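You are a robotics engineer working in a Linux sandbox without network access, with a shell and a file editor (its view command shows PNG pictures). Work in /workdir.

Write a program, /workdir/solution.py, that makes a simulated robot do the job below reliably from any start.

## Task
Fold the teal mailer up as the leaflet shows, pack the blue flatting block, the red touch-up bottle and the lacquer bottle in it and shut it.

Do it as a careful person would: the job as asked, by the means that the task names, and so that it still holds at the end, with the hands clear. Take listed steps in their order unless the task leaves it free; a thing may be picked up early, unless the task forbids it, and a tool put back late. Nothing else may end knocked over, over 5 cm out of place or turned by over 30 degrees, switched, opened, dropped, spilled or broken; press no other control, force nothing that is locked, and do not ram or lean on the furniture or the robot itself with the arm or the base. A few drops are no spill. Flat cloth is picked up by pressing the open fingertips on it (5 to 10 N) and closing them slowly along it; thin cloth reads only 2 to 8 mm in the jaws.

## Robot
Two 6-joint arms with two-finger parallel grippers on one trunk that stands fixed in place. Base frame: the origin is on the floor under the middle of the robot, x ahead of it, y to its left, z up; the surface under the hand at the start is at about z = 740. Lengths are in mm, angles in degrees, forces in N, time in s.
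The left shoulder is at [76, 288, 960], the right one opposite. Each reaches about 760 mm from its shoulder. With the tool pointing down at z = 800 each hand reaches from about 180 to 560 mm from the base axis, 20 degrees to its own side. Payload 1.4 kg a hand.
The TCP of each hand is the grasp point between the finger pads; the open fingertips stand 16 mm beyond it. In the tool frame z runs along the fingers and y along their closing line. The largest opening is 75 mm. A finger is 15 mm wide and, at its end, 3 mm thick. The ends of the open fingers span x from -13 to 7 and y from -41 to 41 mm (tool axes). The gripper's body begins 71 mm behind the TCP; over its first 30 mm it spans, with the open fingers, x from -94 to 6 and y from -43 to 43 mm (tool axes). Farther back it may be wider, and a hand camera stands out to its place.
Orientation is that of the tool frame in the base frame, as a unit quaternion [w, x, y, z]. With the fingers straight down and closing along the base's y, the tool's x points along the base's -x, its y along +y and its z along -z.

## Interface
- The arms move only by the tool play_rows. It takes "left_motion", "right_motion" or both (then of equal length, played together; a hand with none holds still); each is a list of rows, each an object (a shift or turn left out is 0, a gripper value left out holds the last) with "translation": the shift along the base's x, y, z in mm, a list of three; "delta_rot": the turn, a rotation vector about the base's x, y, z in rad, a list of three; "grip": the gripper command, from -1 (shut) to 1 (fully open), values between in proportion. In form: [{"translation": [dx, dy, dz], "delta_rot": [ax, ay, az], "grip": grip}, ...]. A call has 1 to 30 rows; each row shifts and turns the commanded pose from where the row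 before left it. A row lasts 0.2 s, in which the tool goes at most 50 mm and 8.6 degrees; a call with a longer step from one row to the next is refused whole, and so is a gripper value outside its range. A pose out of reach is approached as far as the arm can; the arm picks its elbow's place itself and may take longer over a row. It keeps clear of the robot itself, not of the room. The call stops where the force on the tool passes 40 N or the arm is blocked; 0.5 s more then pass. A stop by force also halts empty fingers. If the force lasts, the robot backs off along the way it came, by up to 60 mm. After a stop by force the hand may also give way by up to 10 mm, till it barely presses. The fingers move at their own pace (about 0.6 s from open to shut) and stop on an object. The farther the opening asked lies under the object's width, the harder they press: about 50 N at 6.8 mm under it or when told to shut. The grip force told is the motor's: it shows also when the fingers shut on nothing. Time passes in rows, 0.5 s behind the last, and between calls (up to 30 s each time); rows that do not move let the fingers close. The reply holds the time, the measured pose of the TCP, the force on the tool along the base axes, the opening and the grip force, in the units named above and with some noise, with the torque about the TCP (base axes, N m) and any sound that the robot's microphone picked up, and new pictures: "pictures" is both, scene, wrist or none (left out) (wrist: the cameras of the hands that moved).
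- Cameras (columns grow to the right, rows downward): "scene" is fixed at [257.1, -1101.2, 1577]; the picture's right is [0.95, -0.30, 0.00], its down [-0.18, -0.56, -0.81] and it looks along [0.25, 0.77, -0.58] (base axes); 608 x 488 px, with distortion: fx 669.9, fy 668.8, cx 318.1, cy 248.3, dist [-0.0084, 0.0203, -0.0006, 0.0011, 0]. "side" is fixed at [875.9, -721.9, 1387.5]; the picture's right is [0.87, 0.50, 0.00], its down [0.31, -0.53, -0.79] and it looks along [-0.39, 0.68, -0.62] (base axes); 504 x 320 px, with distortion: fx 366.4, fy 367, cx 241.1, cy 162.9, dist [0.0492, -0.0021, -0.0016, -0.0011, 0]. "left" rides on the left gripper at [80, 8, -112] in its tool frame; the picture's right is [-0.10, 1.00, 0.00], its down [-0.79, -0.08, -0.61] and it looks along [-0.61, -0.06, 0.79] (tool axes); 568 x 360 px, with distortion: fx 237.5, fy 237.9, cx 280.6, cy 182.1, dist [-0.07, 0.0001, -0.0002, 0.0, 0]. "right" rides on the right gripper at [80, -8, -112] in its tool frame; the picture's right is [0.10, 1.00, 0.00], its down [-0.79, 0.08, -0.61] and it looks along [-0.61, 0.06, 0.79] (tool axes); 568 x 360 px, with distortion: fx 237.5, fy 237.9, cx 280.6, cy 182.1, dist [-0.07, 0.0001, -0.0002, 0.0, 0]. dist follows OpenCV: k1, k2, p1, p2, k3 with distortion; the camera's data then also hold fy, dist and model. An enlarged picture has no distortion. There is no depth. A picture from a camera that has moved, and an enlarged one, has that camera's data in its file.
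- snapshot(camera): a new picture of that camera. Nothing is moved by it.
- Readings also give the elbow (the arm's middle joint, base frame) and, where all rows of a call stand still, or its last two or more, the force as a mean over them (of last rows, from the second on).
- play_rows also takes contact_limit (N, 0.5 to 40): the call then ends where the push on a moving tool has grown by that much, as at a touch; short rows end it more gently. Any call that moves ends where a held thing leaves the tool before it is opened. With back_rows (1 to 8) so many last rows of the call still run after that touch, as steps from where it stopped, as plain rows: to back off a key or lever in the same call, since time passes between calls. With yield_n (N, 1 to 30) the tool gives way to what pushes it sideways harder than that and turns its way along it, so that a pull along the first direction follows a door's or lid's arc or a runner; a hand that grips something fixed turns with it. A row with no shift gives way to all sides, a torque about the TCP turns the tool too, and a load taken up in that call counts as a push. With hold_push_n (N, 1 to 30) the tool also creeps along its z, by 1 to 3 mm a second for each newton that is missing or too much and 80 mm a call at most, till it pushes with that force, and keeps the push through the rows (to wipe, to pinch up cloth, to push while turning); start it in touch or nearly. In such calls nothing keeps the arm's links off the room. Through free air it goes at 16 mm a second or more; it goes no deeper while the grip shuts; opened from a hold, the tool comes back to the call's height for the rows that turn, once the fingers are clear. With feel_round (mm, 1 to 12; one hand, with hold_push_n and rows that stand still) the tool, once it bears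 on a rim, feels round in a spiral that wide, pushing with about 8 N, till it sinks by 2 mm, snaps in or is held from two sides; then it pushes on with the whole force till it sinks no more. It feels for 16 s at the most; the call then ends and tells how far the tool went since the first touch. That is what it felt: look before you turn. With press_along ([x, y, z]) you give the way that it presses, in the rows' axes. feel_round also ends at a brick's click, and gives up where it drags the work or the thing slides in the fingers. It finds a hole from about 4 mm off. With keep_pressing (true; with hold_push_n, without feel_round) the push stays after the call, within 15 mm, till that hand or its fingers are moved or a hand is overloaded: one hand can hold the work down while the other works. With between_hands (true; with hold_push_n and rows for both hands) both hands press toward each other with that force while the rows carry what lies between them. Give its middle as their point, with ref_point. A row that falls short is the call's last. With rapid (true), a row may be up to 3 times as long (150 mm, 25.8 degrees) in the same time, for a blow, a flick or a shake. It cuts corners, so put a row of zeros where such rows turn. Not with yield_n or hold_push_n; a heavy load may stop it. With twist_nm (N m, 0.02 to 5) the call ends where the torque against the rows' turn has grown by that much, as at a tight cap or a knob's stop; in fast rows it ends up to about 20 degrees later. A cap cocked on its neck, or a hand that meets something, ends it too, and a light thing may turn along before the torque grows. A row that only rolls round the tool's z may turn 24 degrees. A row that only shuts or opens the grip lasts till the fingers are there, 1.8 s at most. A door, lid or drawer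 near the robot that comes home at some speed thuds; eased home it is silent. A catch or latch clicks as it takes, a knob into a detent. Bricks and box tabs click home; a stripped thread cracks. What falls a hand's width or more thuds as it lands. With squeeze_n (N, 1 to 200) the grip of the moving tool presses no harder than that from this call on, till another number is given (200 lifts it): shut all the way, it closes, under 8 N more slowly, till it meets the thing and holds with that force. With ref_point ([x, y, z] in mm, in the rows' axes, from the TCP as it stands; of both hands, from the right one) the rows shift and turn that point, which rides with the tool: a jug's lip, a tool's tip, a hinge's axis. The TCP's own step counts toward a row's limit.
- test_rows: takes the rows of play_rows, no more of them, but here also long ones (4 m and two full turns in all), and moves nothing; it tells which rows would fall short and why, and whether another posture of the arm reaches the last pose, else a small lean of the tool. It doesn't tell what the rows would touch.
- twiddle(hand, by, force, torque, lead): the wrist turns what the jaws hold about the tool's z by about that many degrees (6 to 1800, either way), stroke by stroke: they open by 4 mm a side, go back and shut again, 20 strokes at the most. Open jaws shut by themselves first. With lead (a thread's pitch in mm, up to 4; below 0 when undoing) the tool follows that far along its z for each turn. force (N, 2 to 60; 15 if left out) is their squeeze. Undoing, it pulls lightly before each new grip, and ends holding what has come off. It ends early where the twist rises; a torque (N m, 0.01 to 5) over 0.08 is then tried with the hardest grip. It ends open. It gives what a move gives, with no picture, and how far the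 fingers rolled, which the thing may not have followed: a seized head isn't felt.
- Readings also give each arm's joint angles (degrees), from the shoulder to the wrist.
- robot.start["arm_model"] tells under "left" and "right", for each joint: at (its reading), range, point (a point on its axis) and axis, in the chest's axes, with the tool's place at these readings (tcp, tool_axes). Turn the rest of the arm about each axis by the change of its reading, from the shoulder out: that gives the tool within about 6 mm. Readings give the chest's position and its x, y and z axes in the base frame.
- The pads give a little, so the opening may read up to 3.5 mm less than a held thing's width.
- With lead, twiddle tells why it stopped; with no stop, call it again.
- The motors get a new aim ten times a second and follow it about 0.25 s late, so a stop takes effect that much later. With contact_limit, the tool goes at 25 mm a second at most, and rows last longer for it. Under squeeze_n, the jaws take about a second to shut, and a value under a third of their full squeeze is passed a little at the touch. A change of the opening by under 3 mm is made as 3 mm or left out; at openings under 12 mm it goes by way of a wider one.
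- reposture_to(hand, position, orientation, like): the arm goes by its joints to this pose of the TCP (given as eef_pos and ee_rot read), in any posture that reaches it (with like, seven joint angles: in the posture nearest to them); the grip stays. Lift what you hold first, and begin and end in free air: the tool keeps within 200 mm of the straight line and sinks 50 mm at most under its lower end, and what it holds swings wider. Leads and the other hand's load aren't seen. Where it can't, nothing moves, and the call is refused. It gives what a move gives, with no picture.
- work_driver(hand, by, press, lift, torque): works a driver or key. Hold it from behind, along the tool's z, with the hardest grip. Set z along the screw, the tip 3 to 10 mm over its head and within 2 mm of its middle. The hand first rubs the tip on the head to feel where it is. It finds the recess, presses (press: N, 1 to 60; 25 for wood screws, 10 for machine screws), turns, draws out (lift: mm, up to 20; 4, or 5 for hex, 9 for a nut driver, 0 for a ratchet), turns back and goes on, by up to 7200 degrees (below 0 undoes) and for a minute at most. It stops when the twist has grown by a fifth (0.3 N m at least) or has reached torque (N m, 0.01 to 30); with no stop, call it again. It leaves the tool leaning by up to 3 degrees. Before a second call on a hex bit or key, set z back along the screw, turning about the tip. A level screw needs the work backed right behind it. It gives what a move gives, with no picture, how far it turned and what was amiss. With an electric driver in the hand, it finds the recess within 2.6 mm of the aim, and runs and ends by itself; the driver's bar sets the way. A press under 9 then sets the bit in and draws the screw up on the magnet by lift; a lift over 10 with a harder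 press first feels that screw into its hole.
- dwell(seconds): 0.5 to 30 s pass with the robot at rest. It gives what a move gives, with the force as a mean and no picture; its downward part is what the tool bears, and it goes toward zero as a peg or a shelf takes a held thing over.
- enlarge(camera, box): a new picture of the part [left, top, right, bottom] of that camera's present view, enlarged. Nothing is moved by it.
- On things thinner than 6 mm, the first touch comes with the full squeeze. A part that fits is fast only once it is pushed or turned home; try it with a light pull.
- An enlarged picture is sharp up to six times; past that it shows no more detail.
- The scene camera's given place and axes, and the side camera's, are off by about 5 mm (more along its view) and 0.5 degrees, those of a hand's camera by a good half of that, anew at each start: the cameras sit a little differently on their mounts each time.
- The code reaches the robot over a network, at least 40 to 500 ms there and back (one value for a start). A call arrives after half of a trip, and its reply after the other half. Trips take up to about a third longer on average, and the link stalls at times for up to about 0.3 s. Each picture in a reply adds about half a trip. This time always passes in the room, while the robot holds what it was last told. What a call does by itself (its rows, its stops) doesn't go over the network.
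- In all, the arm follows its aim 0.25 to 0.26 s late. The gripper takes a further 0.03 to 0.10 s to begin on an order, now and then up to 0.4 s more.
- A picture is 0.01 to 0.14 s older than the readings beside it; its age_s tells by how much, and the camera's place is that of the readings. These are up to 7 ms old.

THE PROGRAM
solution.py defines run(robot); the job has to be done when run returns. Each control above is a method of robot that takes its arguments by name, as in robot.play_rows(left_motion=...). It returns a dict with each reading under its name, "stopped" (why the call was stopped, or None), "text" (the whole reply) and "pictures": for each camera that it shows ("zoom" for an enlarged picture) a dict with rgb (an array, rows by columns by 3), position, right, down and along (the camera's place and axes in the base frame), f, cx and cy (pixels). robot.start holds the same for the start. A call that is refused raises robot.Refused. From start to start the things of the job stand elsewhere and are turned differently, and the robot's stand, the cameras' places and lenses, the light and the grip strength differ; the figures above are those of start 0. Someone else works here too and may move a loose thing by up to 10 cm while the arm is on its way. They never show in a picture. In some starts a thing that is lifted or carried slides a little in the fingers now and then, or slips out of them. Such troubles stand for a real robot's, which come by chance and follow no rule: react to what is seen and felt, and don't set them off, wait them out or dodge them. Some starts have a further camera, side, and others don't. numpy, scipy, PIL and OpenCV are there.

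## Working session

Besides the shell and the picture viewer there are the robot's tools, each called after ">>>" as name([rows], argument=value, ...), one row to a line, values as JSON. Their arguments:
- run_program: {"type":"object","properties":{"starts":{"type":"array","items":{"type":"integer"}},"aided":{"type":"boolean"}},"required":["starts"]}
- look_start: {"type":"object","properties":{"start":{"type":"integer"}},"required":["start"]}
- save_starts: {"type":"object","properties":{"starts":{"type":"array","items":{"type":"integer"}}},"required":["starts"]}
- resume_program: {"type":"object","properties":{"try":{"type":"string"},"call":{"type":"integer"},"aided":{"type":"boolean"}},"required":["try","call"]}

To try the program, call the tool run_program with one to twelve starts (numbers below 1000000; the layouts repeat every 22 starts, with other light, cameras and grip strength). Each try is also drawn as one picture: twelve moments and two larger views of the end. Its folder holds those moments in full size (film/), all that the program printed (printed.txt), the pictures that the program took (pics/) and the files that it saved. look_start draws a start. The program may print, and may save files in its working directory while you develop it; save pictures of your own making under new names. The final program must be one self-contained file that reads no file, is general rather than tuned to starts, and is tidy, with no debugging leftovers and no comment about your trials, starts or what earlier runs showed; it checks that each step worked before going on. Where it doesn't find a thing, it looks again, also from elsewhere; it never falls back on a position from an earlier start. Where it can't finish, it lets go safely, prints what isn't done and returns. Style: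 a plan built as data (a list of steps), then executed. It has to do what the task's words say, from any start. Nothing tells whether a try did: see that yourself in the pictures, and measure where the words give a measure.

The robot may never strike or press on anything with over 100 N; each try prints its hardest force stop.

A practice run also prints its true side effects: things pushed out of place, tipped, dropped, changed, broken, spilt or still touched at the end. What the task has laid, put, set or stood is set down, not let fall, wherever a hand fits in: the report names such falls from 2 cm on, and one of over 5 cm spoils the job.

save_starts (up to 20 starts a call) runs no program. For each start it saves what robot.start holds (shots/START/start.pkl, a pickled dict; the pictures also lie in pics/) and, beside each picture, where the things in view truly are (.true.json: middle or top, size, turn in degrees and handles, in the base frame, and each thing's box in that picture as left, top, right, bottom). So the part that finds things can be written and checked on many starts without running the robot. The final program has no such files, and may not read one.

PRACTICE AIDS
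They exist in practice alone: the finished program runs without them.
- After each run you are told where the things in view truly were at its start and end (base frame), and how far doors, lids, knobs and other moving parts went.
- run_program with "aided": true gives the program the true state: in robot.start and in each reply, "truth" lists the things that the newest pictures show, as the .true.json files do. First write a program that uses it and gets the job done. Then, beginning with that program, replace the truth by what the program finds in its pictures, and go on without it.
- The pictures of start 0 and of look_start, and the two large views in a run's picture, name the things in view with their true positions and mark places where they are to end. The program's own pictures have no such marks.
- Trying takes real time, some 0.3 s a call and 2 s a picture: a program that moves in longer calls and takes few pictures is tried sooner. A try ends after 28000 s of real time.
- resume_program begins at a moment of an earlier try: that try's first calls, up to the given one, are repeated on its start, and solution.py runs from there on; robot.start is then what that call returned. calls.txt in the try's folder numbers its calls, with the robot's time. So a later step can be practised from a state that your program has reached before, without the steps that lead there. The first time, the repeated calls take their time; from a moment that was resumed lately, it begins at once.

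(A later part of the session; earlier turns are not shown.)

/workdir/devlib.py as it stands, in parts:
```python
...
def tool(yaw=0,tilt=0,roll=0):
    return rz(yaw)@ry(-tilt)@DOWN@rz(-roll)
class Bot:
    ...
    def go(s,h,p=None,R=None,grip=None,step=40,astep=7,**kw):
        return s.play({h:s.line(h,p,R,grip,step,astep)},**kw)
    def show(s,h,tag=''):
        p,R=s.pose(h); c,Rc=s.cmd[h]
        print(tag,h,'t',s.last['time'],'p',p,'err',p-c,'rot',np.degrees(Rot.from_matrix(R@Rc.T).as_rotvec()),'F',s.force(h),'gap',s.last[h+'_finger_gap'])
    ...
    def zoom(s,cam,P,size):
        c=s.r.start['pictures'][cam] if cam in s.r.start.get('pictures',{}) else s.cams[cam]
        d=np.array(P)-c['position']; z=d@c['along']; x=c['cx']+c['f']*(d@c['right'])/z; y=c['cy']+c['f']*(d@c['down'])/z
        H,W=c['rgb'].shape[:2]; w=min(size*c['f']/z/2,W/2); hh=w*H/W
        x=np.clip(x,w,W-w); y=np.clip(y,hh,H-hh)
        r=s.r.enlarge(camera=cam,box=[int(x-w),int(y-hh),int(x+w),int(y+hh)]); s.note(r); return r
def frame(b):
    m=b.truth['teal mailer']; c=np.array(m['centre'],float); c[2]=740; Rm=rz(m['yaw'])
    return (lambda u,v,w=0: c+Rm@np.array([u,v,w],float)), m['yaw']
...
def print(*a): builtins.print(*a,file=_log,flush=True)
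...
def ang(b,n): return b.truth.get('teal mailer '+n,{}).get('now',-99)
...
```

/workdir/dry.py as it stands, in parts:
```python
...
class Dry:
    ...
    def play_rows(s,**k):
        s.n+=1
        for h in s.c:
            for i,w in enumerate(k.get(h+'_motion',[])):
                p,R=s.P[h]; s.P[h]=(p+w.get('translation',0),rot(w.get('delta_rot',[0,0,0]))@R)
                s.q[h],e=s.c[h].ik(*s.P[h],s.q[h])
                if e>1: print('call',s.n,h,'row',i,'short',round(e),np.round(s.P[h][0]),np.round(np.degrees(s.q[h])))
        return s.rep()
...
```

View /workdir/tmp/m.png

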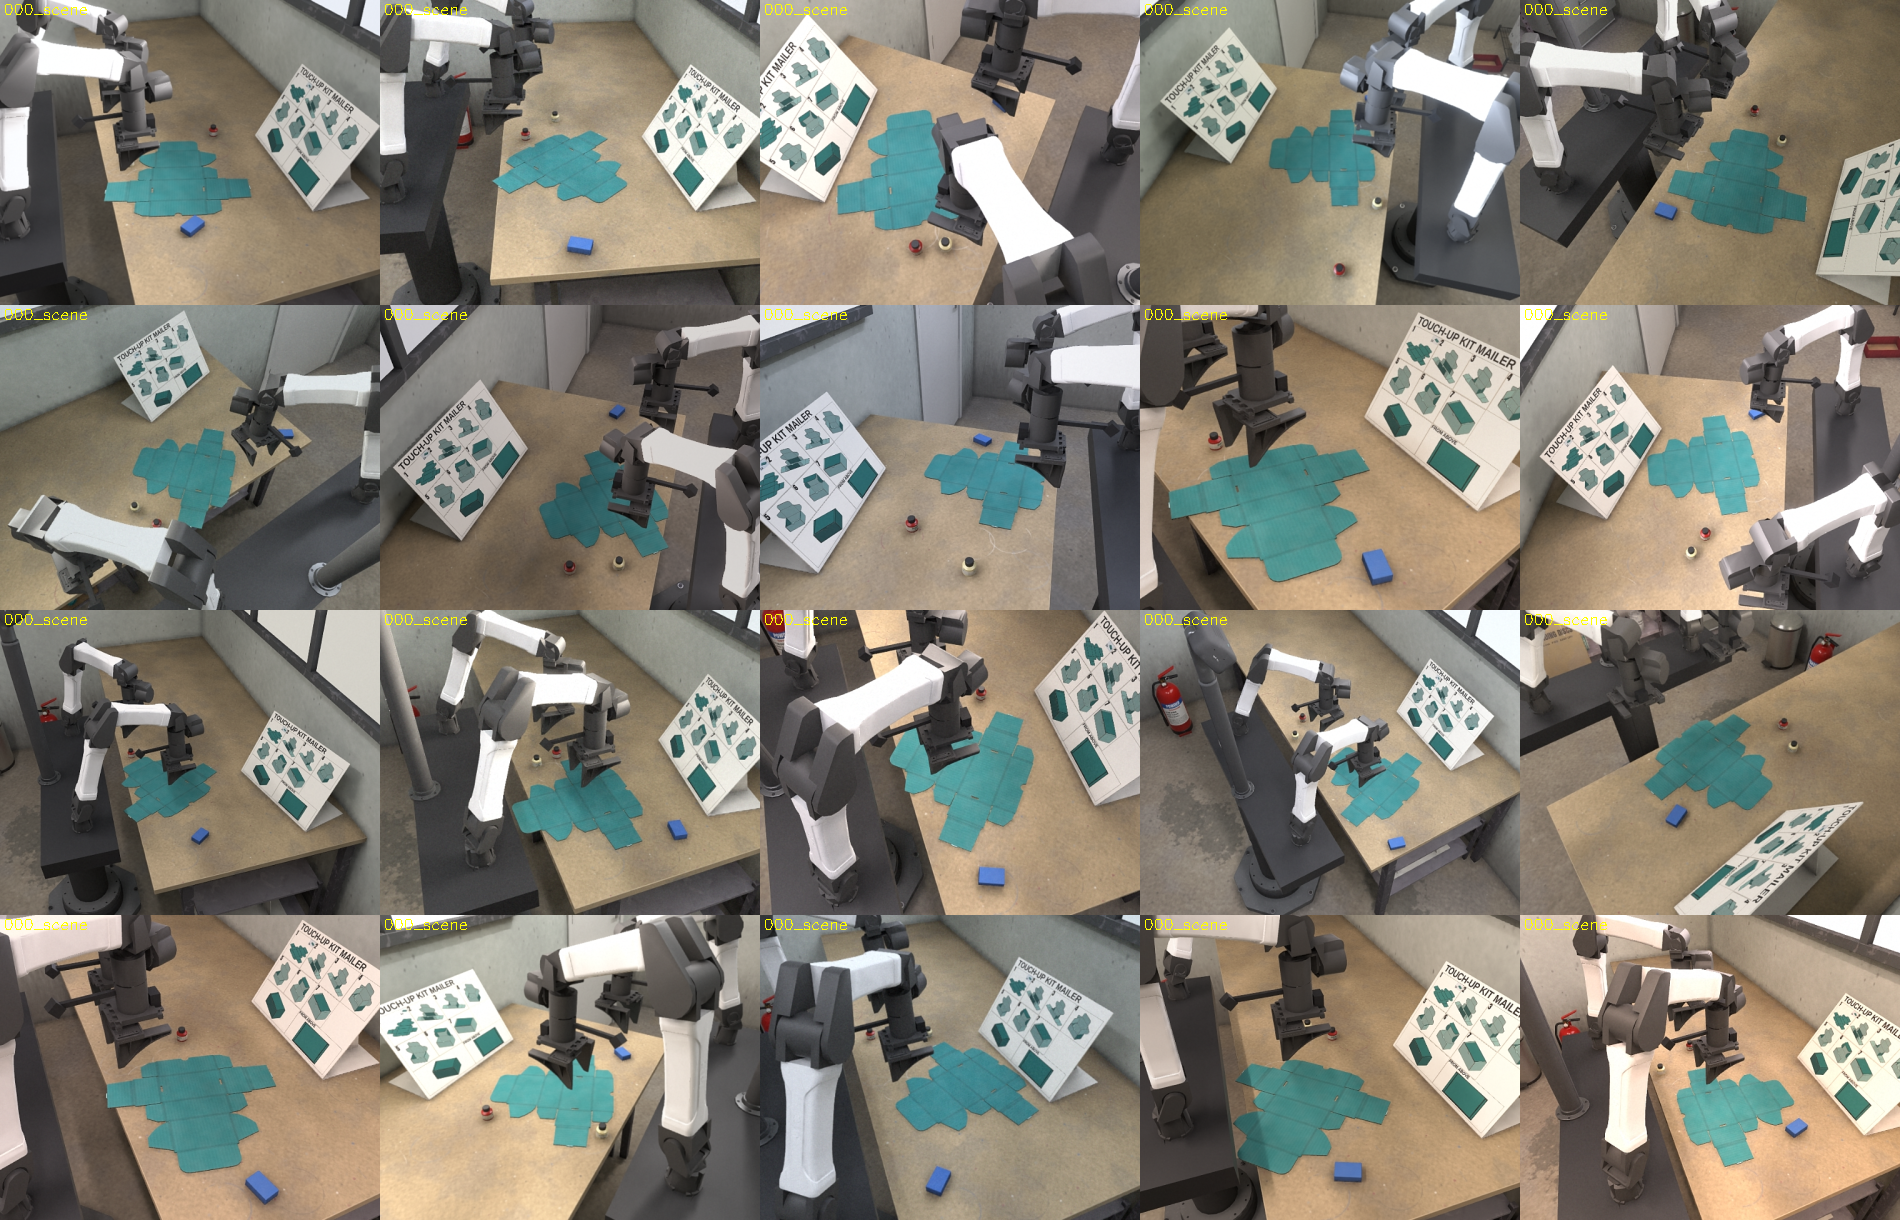

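```bash
cd /workdir && cat > e.py <<'E'
def run(robot):
    import pickle
    b=Bot(robot); M,yaw=frame(b); out=[]; C=M(0,20)
    for h,s,o in (('left',1,'right'),('right',-1,'left')):
        b.go(o,[260,-s*420,960],tool())
        for (dx,dy,z,yw,ti,ro) in [(-40,0,120,0,0,0),(-40,0,60,0,0,0),(-40,0,120,0,0,0),(-40,0,180,0,0,0),(-40,0,120,0,0,0),(-40,40,120,0,0,0),(-40,0,120,0,0,0),(-40,-40,120,0,0,0),(-40,0,120,0,0,0),
              (-40,0,80,-35,0,0),(-40,0,80,-35,20,0),(-40,0,80,-35,40,0),(-40,0,80,-35,20,0),(-40,0,80,-35,0,0),(-40,0,80,-35,0,-45),(-40,0,80,-35,0,-90),(-40,0,80,-35,30,-90),(-40,0,80,-35,0,-45),(-40,0,80,-35,0,45),(-40,0,80,-35,30,90),
              (-20,0,60,-90,30,90),(-20,0,60,-90,55,90),(-20,0,60,-90,30,90),(-40,0,120,0,0,0)]:
            r=b.go(h,C+[dx,s*dy,z],tool(s*yw,ti,s*ro),pictures='wrist')
            out.append((h,b.cmd[h],r)); b.show(h)
    pickle.dump((robot.start,out),open('cal.pkl','wb'))
E
cat devlib.py e.py > solution.py; python dry.py 8; python dry.py 14
cat > box.py <<'E'
import numpy as np, cv2
from scipy.spatial.transform import Rotation as Rot
from scipy.ndimage import map_coordinates
TABLE=740.; CARD=3.
def rot(v): return Rot.from_rotvec(v).as_matrix()
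def _panels():
    arc=lambda cu,cv,r,a0,a1,n:[(cu+r*np.cos(t),cv+r*np.sin(t)) for t in np.radians(np.linspace(a0,a1,n))]
    P={'floor':(None,(0,0),(1,0),[(-85.7,-49),(85.7,-49),(85.7,49),(-85.7,49)]),
       'front':('floor',(0,-49),(-1,0),[(-82.4,-49),(-82.4,-114)]+arc(0,-114,11,180,0,7)+[(82.4,-114),(82.4,-49)]),
       'back':('floor',(0,49),(1,0),[(-82.4,49),(82.4,49),(82.4,114),(-82.4,114)]),
       'lid':('back',(0,114),(1,0),[(-74.4,114),(74.4,114),(74.4,208.6),(-74.4,208.6)]),
       'tuck':('lid',(0,208.6),(1,0),[(-69.4,208.6),(69.4,208.6)]+arc(45.4,243,24,0,90,5)+arc(-45.4,243,24,90,180,5))}
    ear=[(82.4,52),(123,52),(126.5,55.5),(126.5,97),(102,111),(82.4,112)]
    for s,n in((-1,'L'),(1,'R')):
        for name,parent,hinge,poly in(
            ('front ear','front',82.4,[(u,-v) for u,v in ear[::-1]]),('back ear','back',82.4,ear),
            ('wing','lid',74.4,[(74.4,117),(84,118),(94,122),(104,129),(116,140),(129.5,156),(129.5,182),(74.4,202)]),
            ('outer','floor',85.7,[(85.7,-50),(150.8,-50),(150.8,50),(85.7,50)]),
            ('top','outer'+n,150.8,[(150.8,-46),(157.5,-46),(157.5,46),(150.8,46)]),
            ('inner','top'+n,157.5,[(157.5,-46),(219.5,-43.5),(219.5,43.5),(157.5,46)])):
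            P[name+n]=(parent,(s*hinge,0),(0,-s),[(s*u,v) for u,v in poly[::s]])
    return {n:(p,np.array([*h,CARD/2]),np.array([*a,0.]),np.array(poly,float)) for n,(p,h,a,poly) in P.items()}
PANELS=_panels(); NAMES=list(PANELS); HINGES=NAMES[1:]
def inside(poly,q):
    a=poly; b=np.roll(poly,-1,0); x,y=q[:,:1],q[:,1:2]
    cross=((a[:,1]>y)!=(b[:,1]>y))&(x<(b[:,0]-a[:,0])*(y-a[:,1])/(b[:,1]-a[:,1]+1e-12)+a[:,0])
    return cross.sum(1)%2==1
def _outline(step=4.):
    rows=[]
    for i,n in enumerate(NAMES):
        poly=PANELS[n][3]
        for a,b in zip(poly,np.roll(poly,-1,0)):
            L=np.linalg.norm(b-a); t=(b-a)/L; k=max(1,round(L/step)); out=np.array([t[1],-t[0]])
            q=a+np.outer((np.arange(k)+.5)/k,b-a)
            crease=np.any([inside(PANELS[m][3],q+.4*out) for m in NAMES if m!=n],0)
            rows+=[(i,*p,*out,c) for p,c in zip(q,crease)]
    r=np.array(rows); return r[:,0].astype(int),r[:,1:3],r[:,3:5],r[:,5]>0
O_PANEL,O_POINT,O_OUT,O_CREASE=_outline()
def _carried():
    m=np.zeros((len(NAMES),len(NAMES)),bool)
    for i,n in enumerate(NAMES):
        while n: m[i,NAMES.index(n)]=True; n=PANELS[n][0]
    return m
CARRIED=_carried()
class Box:
    def __init__(s,p,R,ang=None): s.p=np.array(p,float); s.R=R; s.ang=dict.fromkeys(HINGES,0.); s.ang.update(ang or {})
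    def copy(s): return Box(s.p,s.R,s.ang)
    def frames(s):
        F={'floor':(s.R,s.p)}
        for n in HINGES:
            parent,h,a,_=PANELS[n]; R,p=F[parent]; Q=rot(a*np.radians(s.ang[n])); F[n]=(R@Q,p+R@(h-Q@h))
        return F
def project(c,P):
    d=(np.asarray(P,float)-c['p'])@c['R']; z=np.maximum(d[...,2],1e-3); x=d[...,0]/z; y=d[...,1]/z
    k=c['dist']; r2=np.minimum(x*x+y*y,3.3); f=1+k[0]*r2+k[1]*r2*r2+k[4]*r2**3; ok=(d[...,2]>15)&(r2<3.2)
    x,y=x*f+2*k[2]*x*y+k[3]*(r2+2*x*x),y*f+k[2]*(r2+2*y*y)+2*k[3]*x*y
    return np.stack([np.where(ok,c['cx']+c['fx']*x,-1e4),np.where(ok,c['cy']+c['fy']*y,-1e4)],-1)
def view(pic):
    im=cv2.GaussianBlur(np.asarray(pic['rgb'],np.float32),(0,0),.7); r,g,b=np.moveaxis(im,2,0); tot=r+g+b
    R=Rot.from_matrix(np.column_stack([pic['right'],pic['down'],pic['along']])).as_matrix()
    teal=(np.minimum(g,b)-r-np.maximum(0,b-1.15*g))/(tot+60)
    return dict(p=np.array(pic['position'],float),R=R,fx=pic['f'],fy=pic.get('fy',pic['f']),cx=pic['cx'],cy=pic['cy'],dist=pic.get('dist') if pic.get('dist') is not None else [0]*5,
                im=im,teal=teal,green=g)
def hits(F,eye,P):
    """depth (1 = at P) of the first panel on each ray, for each panel"""
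    T=np.full((len(P),len(NAMES)),np.inf)
    for i,n in enumerate(NAMES):
        R,p=F[n]; e=(eye-p)@R; d=(P-eye)@R
        for w in(0,CARD):
            t=(w-e[2])/(d[:,2]+1e-9); m=(t>0)&inside(PANELS[n][3],e[:2]+t[:,None]*d[:,:2]); T[m,i]=np.minimum(T[m,i],t[m])
    return T
def edges(box,c):
    F=box.frames(); Rs=np.array([F[n][0] for n in NAMES])[O_PANEL]; ps=np.array([F[n][1] for n in NAMES])[O_PANEL]
    N=Rs[:,:,2]; out=np.einsum('nij,nj->ni',Rs[:,:,:2],O_OUT); P=np.einsum('nij,nj->ni',Rs[:,:,:2],O_POINT)+ps+N*CARD/2
    ray=P-c['p']; dist=np.linalg.norm(ray,axis=1); ray/=dist[:,None]; facing=-(N*ray).sum(1)
    P=P+N*np.sign(facing)[:,None]*CARD/2; px=project(c,P); H,W=c['teal'].shape
    k=np.flatnonzero((px[:,0]>4)&(px[:,0]<W-5)&(px[:,1]>4)&(px[:,1]<H-5)&(np.abs(facing)>.15))
    P,px,out,N,ray,dist=P[k],px[k],out[k],N[k],ray[k],dist[k]
    side=np.cross(ray,np.cross(N,out)); side*=np.sign((side*out).sum(1))[:,None]/np.linalg.norm(side,axis=1)[:,None]
    T=hits(F,c['p'],P-out*1.); T[np.arange(len(k)),O_PANEL[k]]=np.inf; seen=T.min(1)>1-2/dist
    cut=np.where(O_CREASE[k],0,CARD*np.maximum(0,-(out*ray).sum(1)))
    beyond=hits(F,c['p'],P+side*(cut+1.2)[:,None]).min(1)
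    scale=c['fx']/dist
    use=seen&(np.isinf(beyond)|((cut*scale>1.2)&(beyond>1)))
    tan=project(c,P+np.cross(N,out))-px; n=np.stack([tan[:,1],-tan[:,0]],1); n/=np.linalg.norm(n,axis=1)[:,None]+1e-9
    n*=np.sign(((project(c,P+side)-px)*n).sum(1))[:,None]
    return dict(P=P[use],px=px[use],n=n[use],panel=O_PANEL[k][use],cut=(cut*scale)[use],free=np.isinf(beyond)[use])
def match(c,e,reach):
    s=np.arange(-reach-2,reach+2.1,.5); px,n=e['px'],e['n']; tan=np.stack([-n[:,1],n[:,0]],1)
    def prof(img,off=0):
        q=px[:,None]+n[:,None]*s[:,None]+tan[:,None]*off
        return cv2.remap(img,q[...,0].astype(np.float32),q[...,1].astype(np.float32),cv2.INTER_LINEAR,borderMode=cv2.BORDER_REPLICATE)
    T=np.array([prof(c['teal'],o) for o in(-2,0,2)]); Gm=prof(c['green'])
    drop=(T[...,:-6]-T[...,6:]).min(0); inner=T[1][:,:-6]; s=s[3:-3]
    dark=(Gm[:,:-6]-Gm[:,6:])/(Gm[:,:-6]+20)*.25
    score=np.where(e['free'][:,None],drop,np.maximum(drop,dark))*(inner>.08)
    peak=np.zeros_like(score,bool); peak[:,1:-1]=(score[:,1:-1]>=score[:,:-2])&(score[:,1:-1]>score[:,2:])&(score[:,1:-1]>.05)
    j=np.clip(np.argmax(peak*(np.minimum(score,.15)+.05)/(1+(s/(.6*reach))**2),1),1,len(s)-2); i=np.arange(len(j))
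    a,b,d=score[i,j-1],score[i,j],score[i,j+1]
    return s[j]+.25*np.clip((a-d)/np.minimum(a-2*b+d,-1e-6),-1,1),peak[i,j]
def draw(c,box):
    im=cv2.resize(c['im'][...,::-1].clip(0,255).astype(np.uint8),None,fx=2,fy=2); e=edges(box,c)
    if len(e['px']):
        d,ok=match(c,e,3)
        for p,o in zip(e['px'],ok): cv2.circle(im,(round(2*p[0]+.5),round(2*p[1]+.5)),2,(0,255,255) if o else(0,0,255),-1)
    return im
def fitcam(c,box,reaches=(30,20,12,8,5,3,3)):
    for reach in reaches:
        e=edges(box,c); d,ok=match(c,e,reach); P,n=e['P'][ok],e['n'][ok]; goal=e['px'][ok]+n*d[ok,None]
        for it in range(3):
            px=project(c,P); r=((goal-px)*n).sum(1); G=np.stack([((project(c,P+.1*a)-px)*n).sum(1)*10 for a in np.eye(3)],1)
            J=-np.hstack([G,np.cross(P-c['p'],G)]); w=1/(1+(r/(reach/4))**2)
            x=np.linalg.solve(J.T@(J*w[:,None])+np.diag([1e-2]*3+[100]*3),J.T@(w*r)); c['p']=c['p']+x[:3]; c['R']=rot(x[3:])@c['R']
    return ok.mean(),np.sqrt(np.mean(r**2)),ok.sum()
E
```

```text
call 27 right row 12 short 15 [425.  38. 867.] [40. 79.  2. 88. 90. 40.]
call 27 right row 13 short 32 [438.  74. 860.] [42. 81.  2. 88. 90. 42.]
call 28 right row 0 short 28 [438.  74. 830.] [42. 84.  2. 88. 90. 42.]
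call 28 right row 1 short 28 [438.  74. 800.] [42. 87.  2. 88. 90. 42.]
call 29 right row 0 short 28 [438.  74. 830.] [42. 84.  2. 88. 90. 42.]
call 29 right row 1 short 32 [438.  74. 860.] [42. 81.  2. 88. 90. 42.]
call 30 right row 0 short 39 [438.  74. 890.] [42. 78.  2. 88. 90. 42.]
call 30 right row 1 short 49 [438.  74. 920.] [42. 75.  2. 88. 90. 42.]
call 31 right row 0 short 39 [438.  74. 890.] [42. 78.  2. 88. 90. 42.]
call 31 right row 1 short 32 [438.  74. 860.] [42. 81.  2. 88. 90. 42.]
call 32 right row 0 short 18 [438.  34. 860.] [38. 80.  2. 88. 90. 38.]
call 33 right row 0 short 32 [438.  74. 860.] [42. 81.  2. 88. 90. 42.]
call 34 right row 0 short 52 [438. 114. 860.] [44. 82.  2. 88. 90. 45.]
call 35 right row 0 short 32 [438.  74. 860.] [42. 81.  2. 88. 90. 42.]
call 36 right row 0 short 33 [438.  74. 852.] [42. 82.  2. 88. 90. 35.]
call 36 right row 1 short 34 [438.  74. 844.] [42. 83.  2. 88. 90. 29.]
call 36 right row 2 short 35 [438.  74. 836.] [43. 84.  2. 88. 90. 22.]
call 36 right row 3 short 36 [438.  74. 828.] [43. 84.  2. 88. 90. 15.]
call 36 right row 4 short 37 [438.  74. 820.] [44. 85.  2. 88. 90.  9.]
call 37 right row 0 short 22 [438.  74. 820.] [44. 85.  2. 86. 91.  9.]
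call 37 right row 1 short 59 [438.  74. 820.] [45. 88.  2. 86. 92.  9.]
call 37 right row 2 short 352 [438.  74. 820.] [ 45. 118.   2.  88.  93.   9.]
call 38 right row 0 short 363 [438.  74. 820.] [ 45. 118.   2.  88.  95.   9.]
call 38 right row 1 short 375 [438.  74. 820.] [ 46. 118.   2.  88.  96.   9.]
call 38 right row 2 short 388 [438.  74. 820.] [ 46. 118.   2.  88.  97.   9.]
call 39 right row 0 short 375 [438.  74. 820.] [ 46. 118.   2.  88.  96.   9.]
call 39 right row 1 short 363 [438.  74. 820.] [ 45. 118.   2.  88.  95.   9.]
call 39 right row 2 short 352 [438.  74. 820.] [ 45. 118.   2.  88.  93.   9.]
call 40 right row 0 short 341 [438.  74. 820.] [ 45. 118.   2.  88.  92.   9.]
call 40 right row 1 short 332 [438.  74. 820.] [ 44. 118.   2.  88.  91.   9.]
call 40 right row 2 short 36 [438.  74. 820.] [44. 74. 25. 77. 90.  9.]
call 41 right row 0 short 36 [438.  74. 820.] [44. 74. 25. 77. 90.  3.]
call 41 right row 1 short 36 [438.  74. 820.] [45. 74. 25. 77. 90. -3.]
call 41 right row 2 short 36 [438.  74. 820.] [45. 74. 25. 77. 90. -9.]
call 41 right row 3 short 35 [438.  74. 820.] [ 46.  74.  25.  77.  90. -15.]
call 41 right row 4 short 33 [438.  74. 820.] [ 46.  74.  25.  77.  90. -21.]
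call 41 right row 5 short 32 [438.  74. 820.] [ 47.  74.  25.  77.  90. -27.]
call 41 right row 6 short 29 [438.  74. 820.] [ 47.  74.  25.  77.  90. -33.]
call 42 right row 0 short 27 [438.  74. 820.] [ 48.  74.  25.  78.  90. -39.]
call 42 right row 1 short 25 [438.  74. 820.] [ 48.  74.  25.  78.  90. -45.]
call 42 right row 2 short 22 [438.  74. 820.] [ 48.  74.  25.  78.  90. -51.]
call 42 right row 3 short 20 [438.  74. 820.] [ 49.  74.  25.  78.  90. -57.]
call 42 right row 4 short 19 [438.  74. 820.] [ 49.  74.  25.  78.  90. -63.]
call 42 right row 5 short 18 [438.  74. 820.] [ 49.  74.  25.  79.  90. -69.]
call 42 right row 6 short 19 [438.  74. 820.] [ 49.  74.  25.  80.  90. -76.]
call 44 right row 5 short 9 [438.  74. 820.] [ 49.  86.   2.  87.  94. -42.]
call 44 right row 6 short 23 [438.  74. 820.] [ 48.  85.   2.  88.  92. -37.]
call 44 right row 7 short 31 [438.  74. 820.] [ 47.  85.   2.  88.  90. -33.]
call 45 right row 0 short 33 [438.  74. 820.] [ 47.  85.   2.  88.  90. -26.]
call 45 right row 1 short 35 [438.  74. 820.] [ 46.  85.   2.  88.  90. -20.]
call 45 right row 2 short 37 [438.  74. 820.] [ 46.  85.   2.  88.  90. -13.]
call 45 right row 3 short 37 [438.  74. 820.] [45. 85.  2. 88. 90. -7.]
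call 45 right row 4 short 38 [438.  74. 820.] [45. 85.  2. 88. 90. -1.]
call 45 right row 5 short 38 [438.  74. 820.] [44. 85.  2. 88. 90.  6.]
call 45 right row 6 short 37 [438.  74. 820.] [44. 85.  2. 88. 90. 12.]
call 45 right row 7 short 36 [438.  74. 820.] [43. 85.  2. 88. 90. 19.]
call 45 right row 8 short 34 [438.  74. 820.] [43. 85.  2. 88. 90. 25.]
call 45 right row 9 short 32 [438.  74. 820.] [42. 85.  2. 88. 90. 32.]
call 45 right row 10 short 29 [438.  74. 820.] [42. 85.  2. 88. 90. 38.]
call 45 right row 11 short 26 [438.  74. 820.] [41. 85.  2. 88. 90. 45.]
call 45 right row 12 short 23 [438.  74. 820.] [41. 85.  2. 88. 90. 51.]
call 46 right row 0 short 13 [438.  74. 820.] [40. 85.  2. 88. 89. 56.]
call 46 right row 1 short 329 [438.  74. 820.] [ 40. 118.   2.  88.  88.  61.]
call 46 right row 2 short 333 [438.  74. 820.] [ 40. 118.   2.  88.  88.  66.]
call 46 right row 3 short 339 [438.  74. 820.] [ 40. 118.   2.  88.  88.  72.]
call 46 right row 4 short 345 [438.  74. 820.] [ 40. 118.   2.  88.  88.  77.]
call 46 right row 5 short 352 [438.  74. 820.] [ 40. 118.   2.  88.  89.  83.]
call 46 right row 6 short 359 [438.  74. 820.] [ 40. 118.   2.  88.  91.  89.]
call 46 right row 7 short 367 [438.  74. 820.] [ 41. 118.   2.  88.  92.  95.]
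call 47 right row 0 short 364 [440.  74. 818.] [ 39. 118.   2.  88.  89.  87.]
call 47 right row 1 short 358 [443.  74. 815.] [ 38. 118.   2.  88.  85.  80.]
call 47 right row 2 short 351 [445.  74. 812.] [ 37. 118.   2.  88.  81.  72.]
call 47 right row 3 short 344 [448.  74. 810.] [ 36. 118.   2.  88.  77.  65.]
call 47 right row 4 short 336 [450.  74. 808.] [ 35. 118.   2.  88.  73.  58.]
call 47 right row 5 short 328 [453.  74. 805.] [ 34. 118.   2.  88.  70.  51.]
call 47 right row 6 short 320 [455.  74. 802.] [ 34. 118.   2.  88.  67.  44.]
call 47 right row 7 short 313 [458.  74. 800.] [ 33. 118.   2.  88.  65.  37.]
call 48 right row 0 short 310 [458.  74. 800.] [ 32. 118.   2.  88.  60.  37.]
call 48 right row 1 short 307 [458.  74. 800.] [ 31. 118.   2.  88.  54.  38.]
call 48 right row 2 short 304 [458.  74. 800.] [ 29. 118.   2.  88.  48.  39.]
call 48 right row 3 short 303 [458.  74. 800.] [ 28. 118.   2.  88.  43.  41.]
call 49 right row 0 short 304 [458.  74. 800.] [ 29. 118.   2.  88.  49.  39.]
call 49 right row 1 short 307 [458.  74. 800.] [ 31. 118.   2.  88.  54.  38.]
call 49 right row 2 short 310 [458.  74. 800.] [ 32. 118.   2.  88.  60.  37.]
call 49 right row 3 short 313 [458.  74. 800.] [ 33. 118.   2.  88.  65.  37.]
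call 50 right row 0 short 322 [454.  74. 812.] [ 35. 118.   2.  88.  70.  37.]
call 50 right row 1 short 331 [450.  74. 824.] [ 37. 118.   2.  88.  76.  38.]
call 50 right row 2 short 340 [446.  74. 836.] [ 38. 118.   2.  88.  81.  39.]
call 50 right row 3 short 347 [442.  74. 848.] [ 40. 118.   2.  88.  85.  40.]
call 50 right row 4 short 355 [438.  74. 860.] [ 42. 118.   2.  88.  90.  41.]
```

>>> run_program(starts=[8,14], aided=true)

```text
start 8: the program ran to its end; ended at 80 s after 50 calls; force stops 0; side effects: none; picture: runs/024_start8/film.png
truly, at the start (base frame, mm): teal mailer middle [442.0, 18.0, 741.0], turned 162.0 degrees; blue flatting block middle [456.0, -307.0, 750.0], turned -114.0 degrees; teal mailer inside top [440.0, 15.0, 743.0], turned 162.0 degrees; red touch-up bottle middle [403.0, 218.0, 760.0], turned 129.0 degrees; lacquer bottle middle [560.0, 326.0, 760.0], turned -149.0 degrees; teal mailer right lid wing middle [298.0, -103.0, 741.0], turned to 0.0 degrees (shut 90.0, open 0.0); teal mailer right back ear middle [318.0, -25.0, 741.0], turned to 0.0 degrees (shut 90.0, open 0.0); teal mailer right front ear middle [368.0, 127.0, 741.0], turned to -0.0 degrees (shut 90.0, open 0.0); teal mailer lid middle [391.0, -135.0, 741.0], turned to -0.0 degrees (shut 90.0, open 0.0); teal mailer back wall middle [416.0, -59.0, 741.0], turned to -0.0 degrees (shut 90.0, open 0.0); teal mailer tuck flap middle [367.0, -207.0, 741.0], turned to -0.0 degrees (shut 90.0, open 0.0); teal mailer right wall top middle [295.0, 67.0, 741.0], turned to -0.0 degrees (shut 90.0, open 0.0); teal mailer right outer wall middle [329.0, 56.0, 741.0], turned to -0.0 degrees (shut 90.0, open 0.0); teal mailer right inner wall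 middle [262.0, 78.0, 741.0], turned to -0.0 degrees (shut 90.0, open 0.0); teal mailer front wall middle [467.0, 95.0, 741.0], turned to 0.0 degrees (shut 90.0, open 0.0); teal mailer left lid wing middle [484.0, -165.0, 741.0], turned to 0.0 degrees (shut 90.0, open 0.0)
truly, at the end (base frame, mm): teal mailer middle [442.0, 18.0, 741.0], turned 162.0 degrees; blue flatting block middle [456.0, -307.0, 750.0], turned -114.0 degrees; teal mailer inside top [440.0, 15.0, 743.0], turned 162.0 degrees; red touch-up bottle middle [403.0, 218.0, 760.0], turned 129.0 degrees; lacquer bottle middle [560.0, 326.0, 760.0], turned -149.0 degrees; teal mailer back wall middle [416.0, -59.0, 741.0], turned to -0.0 degrees (shut 90.0, open 0.0); teal mailer right back ear middle [318.0, -25.0, 741.0], turned to 0.0 degrees (shut 90.0, open 0.0); teal mailer right outer wall middle [329.0, 56.0, 741.0], turned to -0.0 degrees (shut 90.0, open 0.0); teal mailer lid middle [391.0, -135.0, 741.0], turned to -0.0 degrees (shut 90.0, open 0.0); teal mailer front wall middle [467.0, 95.0, 741.0], turned to 0.0 degrees (shut 90.0, open 0.0); teal mailer right lid wing middle [298.0, -103.0, 741.0], turned to 0.0 degrees (shut 90.0, open 0.0); teal mailer left back ear middle [515.0, -90.0, 741.0], turned to 0.0 degrees (shut 90.0, open 0.0); teal mailer right wall top middle [295.0, 67.0, 741.0], turned to -0.0 degrees (shut 90.0, open 0.0); teal mailer right front ear middle [368.0, 127.0, 741.0], turned to -0.0 degrees (shut 90.0, open 0.0); teal mailer left outer wall middle [554.0, -19.0, 741.0], turned to -0.0 degrees (shut 90.0, open 0.0); teal mailer right inner wall middle [262.0, 78.0, 741.0], turned to -0.0 degrees (shut 90.0, open 0.0)
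truly, parts that move: teal mailer right lid wing turns from 90 (shut) to 0 (open) degrees: 0 at the start, 0 to 0 on the way, 0 at the end; teal mailer right back ear turns from 90 (shut) to 0 (open) degrees: 0 at the start, 0 to 0 on the way, 0 at the end; teal mailer right front ear turns from 90 (shut) to 0 (open) degrees: -0 at the start, -0 to -0 on the way, -0 at the end; teal mailer lid turns from 90 (shut) to 0 (open) degrees: -0 at the start, -0 to -0 on the way, -0 at the end; teal mailer back wall turns from 90 (shut) to 0 (open) degrees: -0 at the start, -0 to -0 on the way, -0 at the end; teal mailer tuck flap turns from 90 (shut) to 0 (open) degrees: -0 at the start, -0 to -0 on the way, -0 at the end; teal mailer right wall top turns from 90 (shut) to 0 (open) degrees: -0 at the start, -0 to -0 on the way, -0 at the end; teal mailer right outer wall turns from 90 (shut) to 0 (open) degrees: -0 at the start, -0 to -0 on the way, -0 at the end

start 14: the program ran to its end; ended at 85 s after 50 calls; force stops 0; side effects: none; picture: runs/024_start14/film.png
truly, at the start (base frame, mm): teal mailer middle [458.0, 70.0, 741.0], turned -79.0 degrees; blue flatting block middle [618.0, -130.0, 750.0], turned 114.0 degrees; teal mailer inside top [462.0, 71.0, 743.0], turned -79.0 degrees; red touch-up bottle middle [536.0, 385.0, 760.0], turned 116.0 degrees; lacquer bottle middle [636.0, 336.0, 760.0], turned 73.0 degrees; teal mailer right front ear middle [399.0, -47.0, 741.0], turned to -0.0 degrees (shut 90.0, open 0.0); teal mailer left front ear middle [360.0, 158.0, 741.0], turned to -0.0 degrees (shut 90.0, open 0.0); teal mailer left inner wall middle [422.0, 256.0, 741.0], turned to -0.0 degrees (shut 90.0, open 0.0);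 teal mailer front wall middle [378.0, 55.0, 741.0], turned to 0.0 degrees (shut 90.0, open 0.0); teal mailer left wall top middle [429.0, 222.0, 741.0], turned to -0.0 degrees (shut 90.0, open 0.0); teal mailer right outer wall middle [480.0, -46.0, 741.0], turned to -0.0 degrees (shut 90.0, open 0.0); teal mailer right wall top middle [487.0, -81.0, 741.0], turned to -0.0 degrees (shut 90.0, open 0.0); teal mailer right inner wall middle [493.0, -115.0, 741.0], turned to -0.0 degrees (shut 90.0, open 0.0); teal mailer left outer wall middle [435.0, 187.0, 741.0], turned to -0.0 degrees (shut 90.0, open 0.0); teal mailer right back ear middle [556.0, -17.0, 741.0], turned to 0.0 degrees (shut 90.0, open 0.0); teal mailer left back ear middle [517.0, 187.0, 741.0], turned to 0.0 degrees (shut 90.0, open 0.0)
truly, at the end (base frame, mm): teal mailer middle [458.0, 70.0, 741.0], turned -79.0 degrees; blue flatting block middle [618.0, -130.0, 750.0], turned 114.0 degrees; teal mailer inside top [462.0, 71.0, 743.0], turned -79.0 degrees; red touch-up bottle middle [536.0, 385.0, 760.0], turned 116.0 degrees; lacquer bottle middle [636.0, 336.0, 760.0], turned 73.0 degrees; teal mailer front wall middle [378.0, 55.0, 741.0], turned to 0.0 degrees (shut 90.0, open 0.0); teal mailer right front ear middle [399.0, -47.0, 741.0], turned to -0.0 degrees (shut 90.0, open 0.0); teal mailer right outer wall middle [480.0, -46.0, 741.0], turned to -0.0 degrees (shut 90.0, open 0.0); teal mailer back wall middle [538.0, 86.0, 741.0], turned to -0.0 degrees (shut 90.0, open 0.0); teal mailer right wall top middle [487.0, -81.0, 741.0], turned to -0.0 degrees (shut 90.0, open 0.0); teal mailer left front ear middle [360.0, 158.0, 741.0], turned to -0.0 degrees (shut 90.0, open 0.0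); teal mailer right back ear middle [556.0, -17.0, 741.0], turned to 0.0 degrees (shut 90.0, open 0.0); teal mailer left outer wall middle [435.0, 187.0, 741.0], turned to -0.0 degrees (shut 90.0, open 0.0); teal mailer left back ear middle [517.0, 187.0, 741.0], turned to 0.0 degrees (shut 90.0, open 0.0); teal mailer right inner wall middle [493.0, -115.0, 741.0], turned to -0.0 degrees (shut 90.0, open 0.0); teal mailer left wall top middle [429.0, 222.0, 741.0], turned to -0.0 degrees (shut 90.0, open 0.0)
truly, parts that move: teal mailer right front ear turns from 90 (shut) to 0 (open) degrees: -0 at the start, -0 to -0 on the way, -0 at the end; teal mailer left front ear turns from 90 (shut) to 0 (open) degrees: -0 at the start, -0 to -0 on the way, -0 at the end; teal mailer left inner wall turns from 90 (shut) to 0 (open) degrees: -0 at the start, -0 to -0 on the way, -0 at the end; teal mailer front wall turns from 90 (shut) to 0 (open) degrees: 0 at the start, 0 to 0 on the way, 0 at the end; teal mailer left wall top turns from 90 (shut) to 0 (open) degrees: -0 at the start, -0 to -0 on the way, -0 at the end; teal mailer right outer wall turns from 90 (shut) to 0 (open) degrees: -0 at the start, -0 to -0 on the way, -0 at the end; teal mailer right wall top turns from 90 (shut) to 0 (open) degrees: -0 at the start, -0 to -0 on the way, -0 at the end; teal mailer right inner wall turns from 90 (shut) to 0 (open) degrees: -0 at the start, -0 to -0 on the way, -0 at the end
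```

```bash
cd /workdir && sed -i 's/if e>1: print(/if e>1 and getattr(s,"told",0)!=s.n and s.__dict__.setdefault("k",0)<8:\n                    s.told=s.n; s.k+=1; print(/' dry.py && sed -i 's/getattr(s,"told",0)/s.__dict__.get("told")/' dry.py && cat > tmp/cal.py <<'E'
import sys; sys.path.insert(0,'/workdir')
from box import *; import pickle
np.set_printoptions(precision=1,suppress=True,linewidth=200)
run=sys.argv[1]; start,out=pickle.load(open(f'runs/{run}/cal.pkl','rb'))
t=[t for t in start['truth'] if t['name']=='teal mailer'][0]
box=Box([*t['centre'][:2],740],rot([0,0,np.radians(t['yaw'])])); res=[]; ims=[]
for h,cmd,r in out:
    c=view(r['pictures'][h]); p0,R0=c['p'].copy(),c['R'].copy()
    q=fitcam(c,box); dR=c['R']@R0.T; p=np.array(r[h+'_eef_pos']); pt=c['p']+dR@(p-p0)
    res.append((h,np.array(r[h+'_joint angles']),p,r[h+'_ee_rot'],pt,dR,q,cmd,c['p'],c['R'],p0,R0)); ims.append(draw(c,box))
    if len(sys.argv)>2 and h==sys.argv[2]: print(h[0],np.array(r[h+'_joint angles'])[[0,1,3,4,5,6]].round(),'dp',pt-p,'dR',np.degrees(Rot.from_matrix(dR).as_rotvec()),'servo',p-cmd[0],np.round(q[:2],2))
pickle.dump((start['arm_model'],res),open(f'tmp/cal_{run}.pkl','wb'))
cv2.imwrite('tmp/m.png',np.vstack([np.hstack([ims[0],ims[16]]),np.hstack([ims[21],ims[35]])])[::1,::1])
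E
time python tmp/cal.py 024_start14; python tmp/cal.py 024_start8 left; python -c "
import cv2;im=cv2.imread('/workdir/tmp/m.png');cv2.imwrite('/workdir/tmp/m.png',cv2.resize(im,None,fx=.7,fy=.7,interpolation=3))"
```

```text
l [38. 54. 54. 73. 90. 38.] dp [8.5 1.5 1.7] dR [-0.1  0.3  0.7] servo [ 0.4 -0.7  1.8] [0.8 0.6]
l [38. 57. 61. 62. 90. 38.] dp [7.6 2.1 1.7] dR [0.1 0.7 0.6] servo [ 0.9 -1.2  3.1] [0.6 0.7]
l [38. 54. 54. 72. 90. 38.] dp [8.2 1.1 1.2] dR [-0.   0.5  0.7] servo [-1.1  0.6 -5.5] [0.8 0.7]
l [38. 54. 38. 87. 90. 38.] dp [7.9 0.3 1.7] dR [0.  0.5 0.7] servo [0.8 0.2 3.7] [0.9 0.6]
l [38. 54. 54. 73. 90. 38.] dp [7.3 2.3 0.8] dR [0.2 0.8 0.7] servo [-1.2 -0.3 -2.1] [0.8 0.7]
l [34. 47. 67. 67. 90. 35.] dp [6.1 0.4 1.7] dR [0.2 0.8 0.6] servo [-1.2 -0.6 -2.5] [0.7 0.6]
l [38. 53. 54. 72. 90. 38.] dp [7.8 0.3 1.9] dR [-0.1  0.4  0.5] servo [-0.2 -0.3  1.2] [0.8 0.7]
l [42. 65. 32. 83. 90. 42.] dp [8.5 1.  0.6] dR [-0.   0.3  0.5] servo [-0.1 -1.2  2.2] [0.8 0.7]
l [38. 54. 54. 73. 90. 39.] dp [6.8 1.5 0.7] dR [0.3 0.8 0.6] servo [-1.2 -1.4 -3.8] [0.8 0.7]
l [41. 58. 54. 68. 90.  6.] dp [ 5.9 -0.   0.6] dR [0.1 0.8 0.9] servo [0.8 0.2 1.9] [0.6 0.5]
l [42. 38. 91. 32. 92.  7.] dp [4.8 1.6 0.9] dR [0.4 0.7 0.4] servo [ 0.1 -0.2 -1.9] [0.8 0.5]
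l [ 43.  27. 117.  -4.  95.   7.] dp [3.1 2.2 0.3] dR [0.5 0.6 0. ] servo [ 0.1 -0.7 -3.3] [0.9 0.5]
l [42. 38. 91. 31. 92.  7.] dp [ 3.6 -0.4  2.4] dR [0.2 0.6 0. ] servo [-1.  -0.8  1.3] [0.8 0.6]
l [41. 58. 54. 67. 90.  6.] dp [ 5.3 -1.4  0.6] dR [0.1 0.5 0.5] servo [ 0.5 -1.4  1.7] [0.6 0.5]
l [ 45.  57.  58.  66.  90. -35.] dp [ 3.  -0.2 -1.8] dR [-0.1  1.2  0.9] servo [-0.4  1.1 -3.5] [0.7 0.8]
l [ 47.  49.  72.  60.  90. -78.] dp [-0.9  0.6 -1.7] dR [0.2 1.3 0.6] servo [-0.2  1.2 -2.8] [0.8 0.6]
l [ 50.  30. 114.   8.  97. -77.] dp [-1.2  1.6 -4. ] dR [ 0.4  1.2 -0. ] servo [ 0.5  0.6 -2.7] [0.8 0.6]
l [ 45.  56.  59.  65.  90. -35.] dp [ 3.6 -2.1 -0.5] dR [-0.4  0.8  0.5] servo [-0.6 -0.8  2.1] [0.7 0.7]
l [38. 54. 63. 64. 90. 48.] dp [6.  1.6 0.6] dR [0.4 0.3 0.3] servo [-1.3  0.1 -3.4] [0.6 0.8]
l [ 36.  27. 119.   4.  91.  91.] dp [ 4.5  7.7 -1.2] dR [0.7 0.4 0.1] servo [ 0.2  0.3 -2.6] [0.8 0.6]
l [29. 47. 86. 30. 64. 32.] dp [6.7 3.5 2.4] dR [-0.   0.5  0.5] servo [-0.8 -1.   1.3] [0.6 0.5]
l [ 23.  48. 100.   3.  41.  36.] dp [6.6 4.3 2. ] dR [-0.1  0.4  0.4] servo [ 1.5 -1.4  3.3] [0.7 0.3]
l [28. 47. 86. 31. 64. 32.] dp [7.2 4.2 2.3] dR [0.  0.5 0.7] servo [0.5 0.1 2.1] [0.6 0.5]
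l [38. 53. 54. 72. 90. 38.] dp [8.6 1.5 1.9] dR [-0.2  0.5  0.6] servo [0.4 0.5 1.1] [0.8 0.6]
real	0m6.395s
user	0m6.271s
sys	0m0.292s
```

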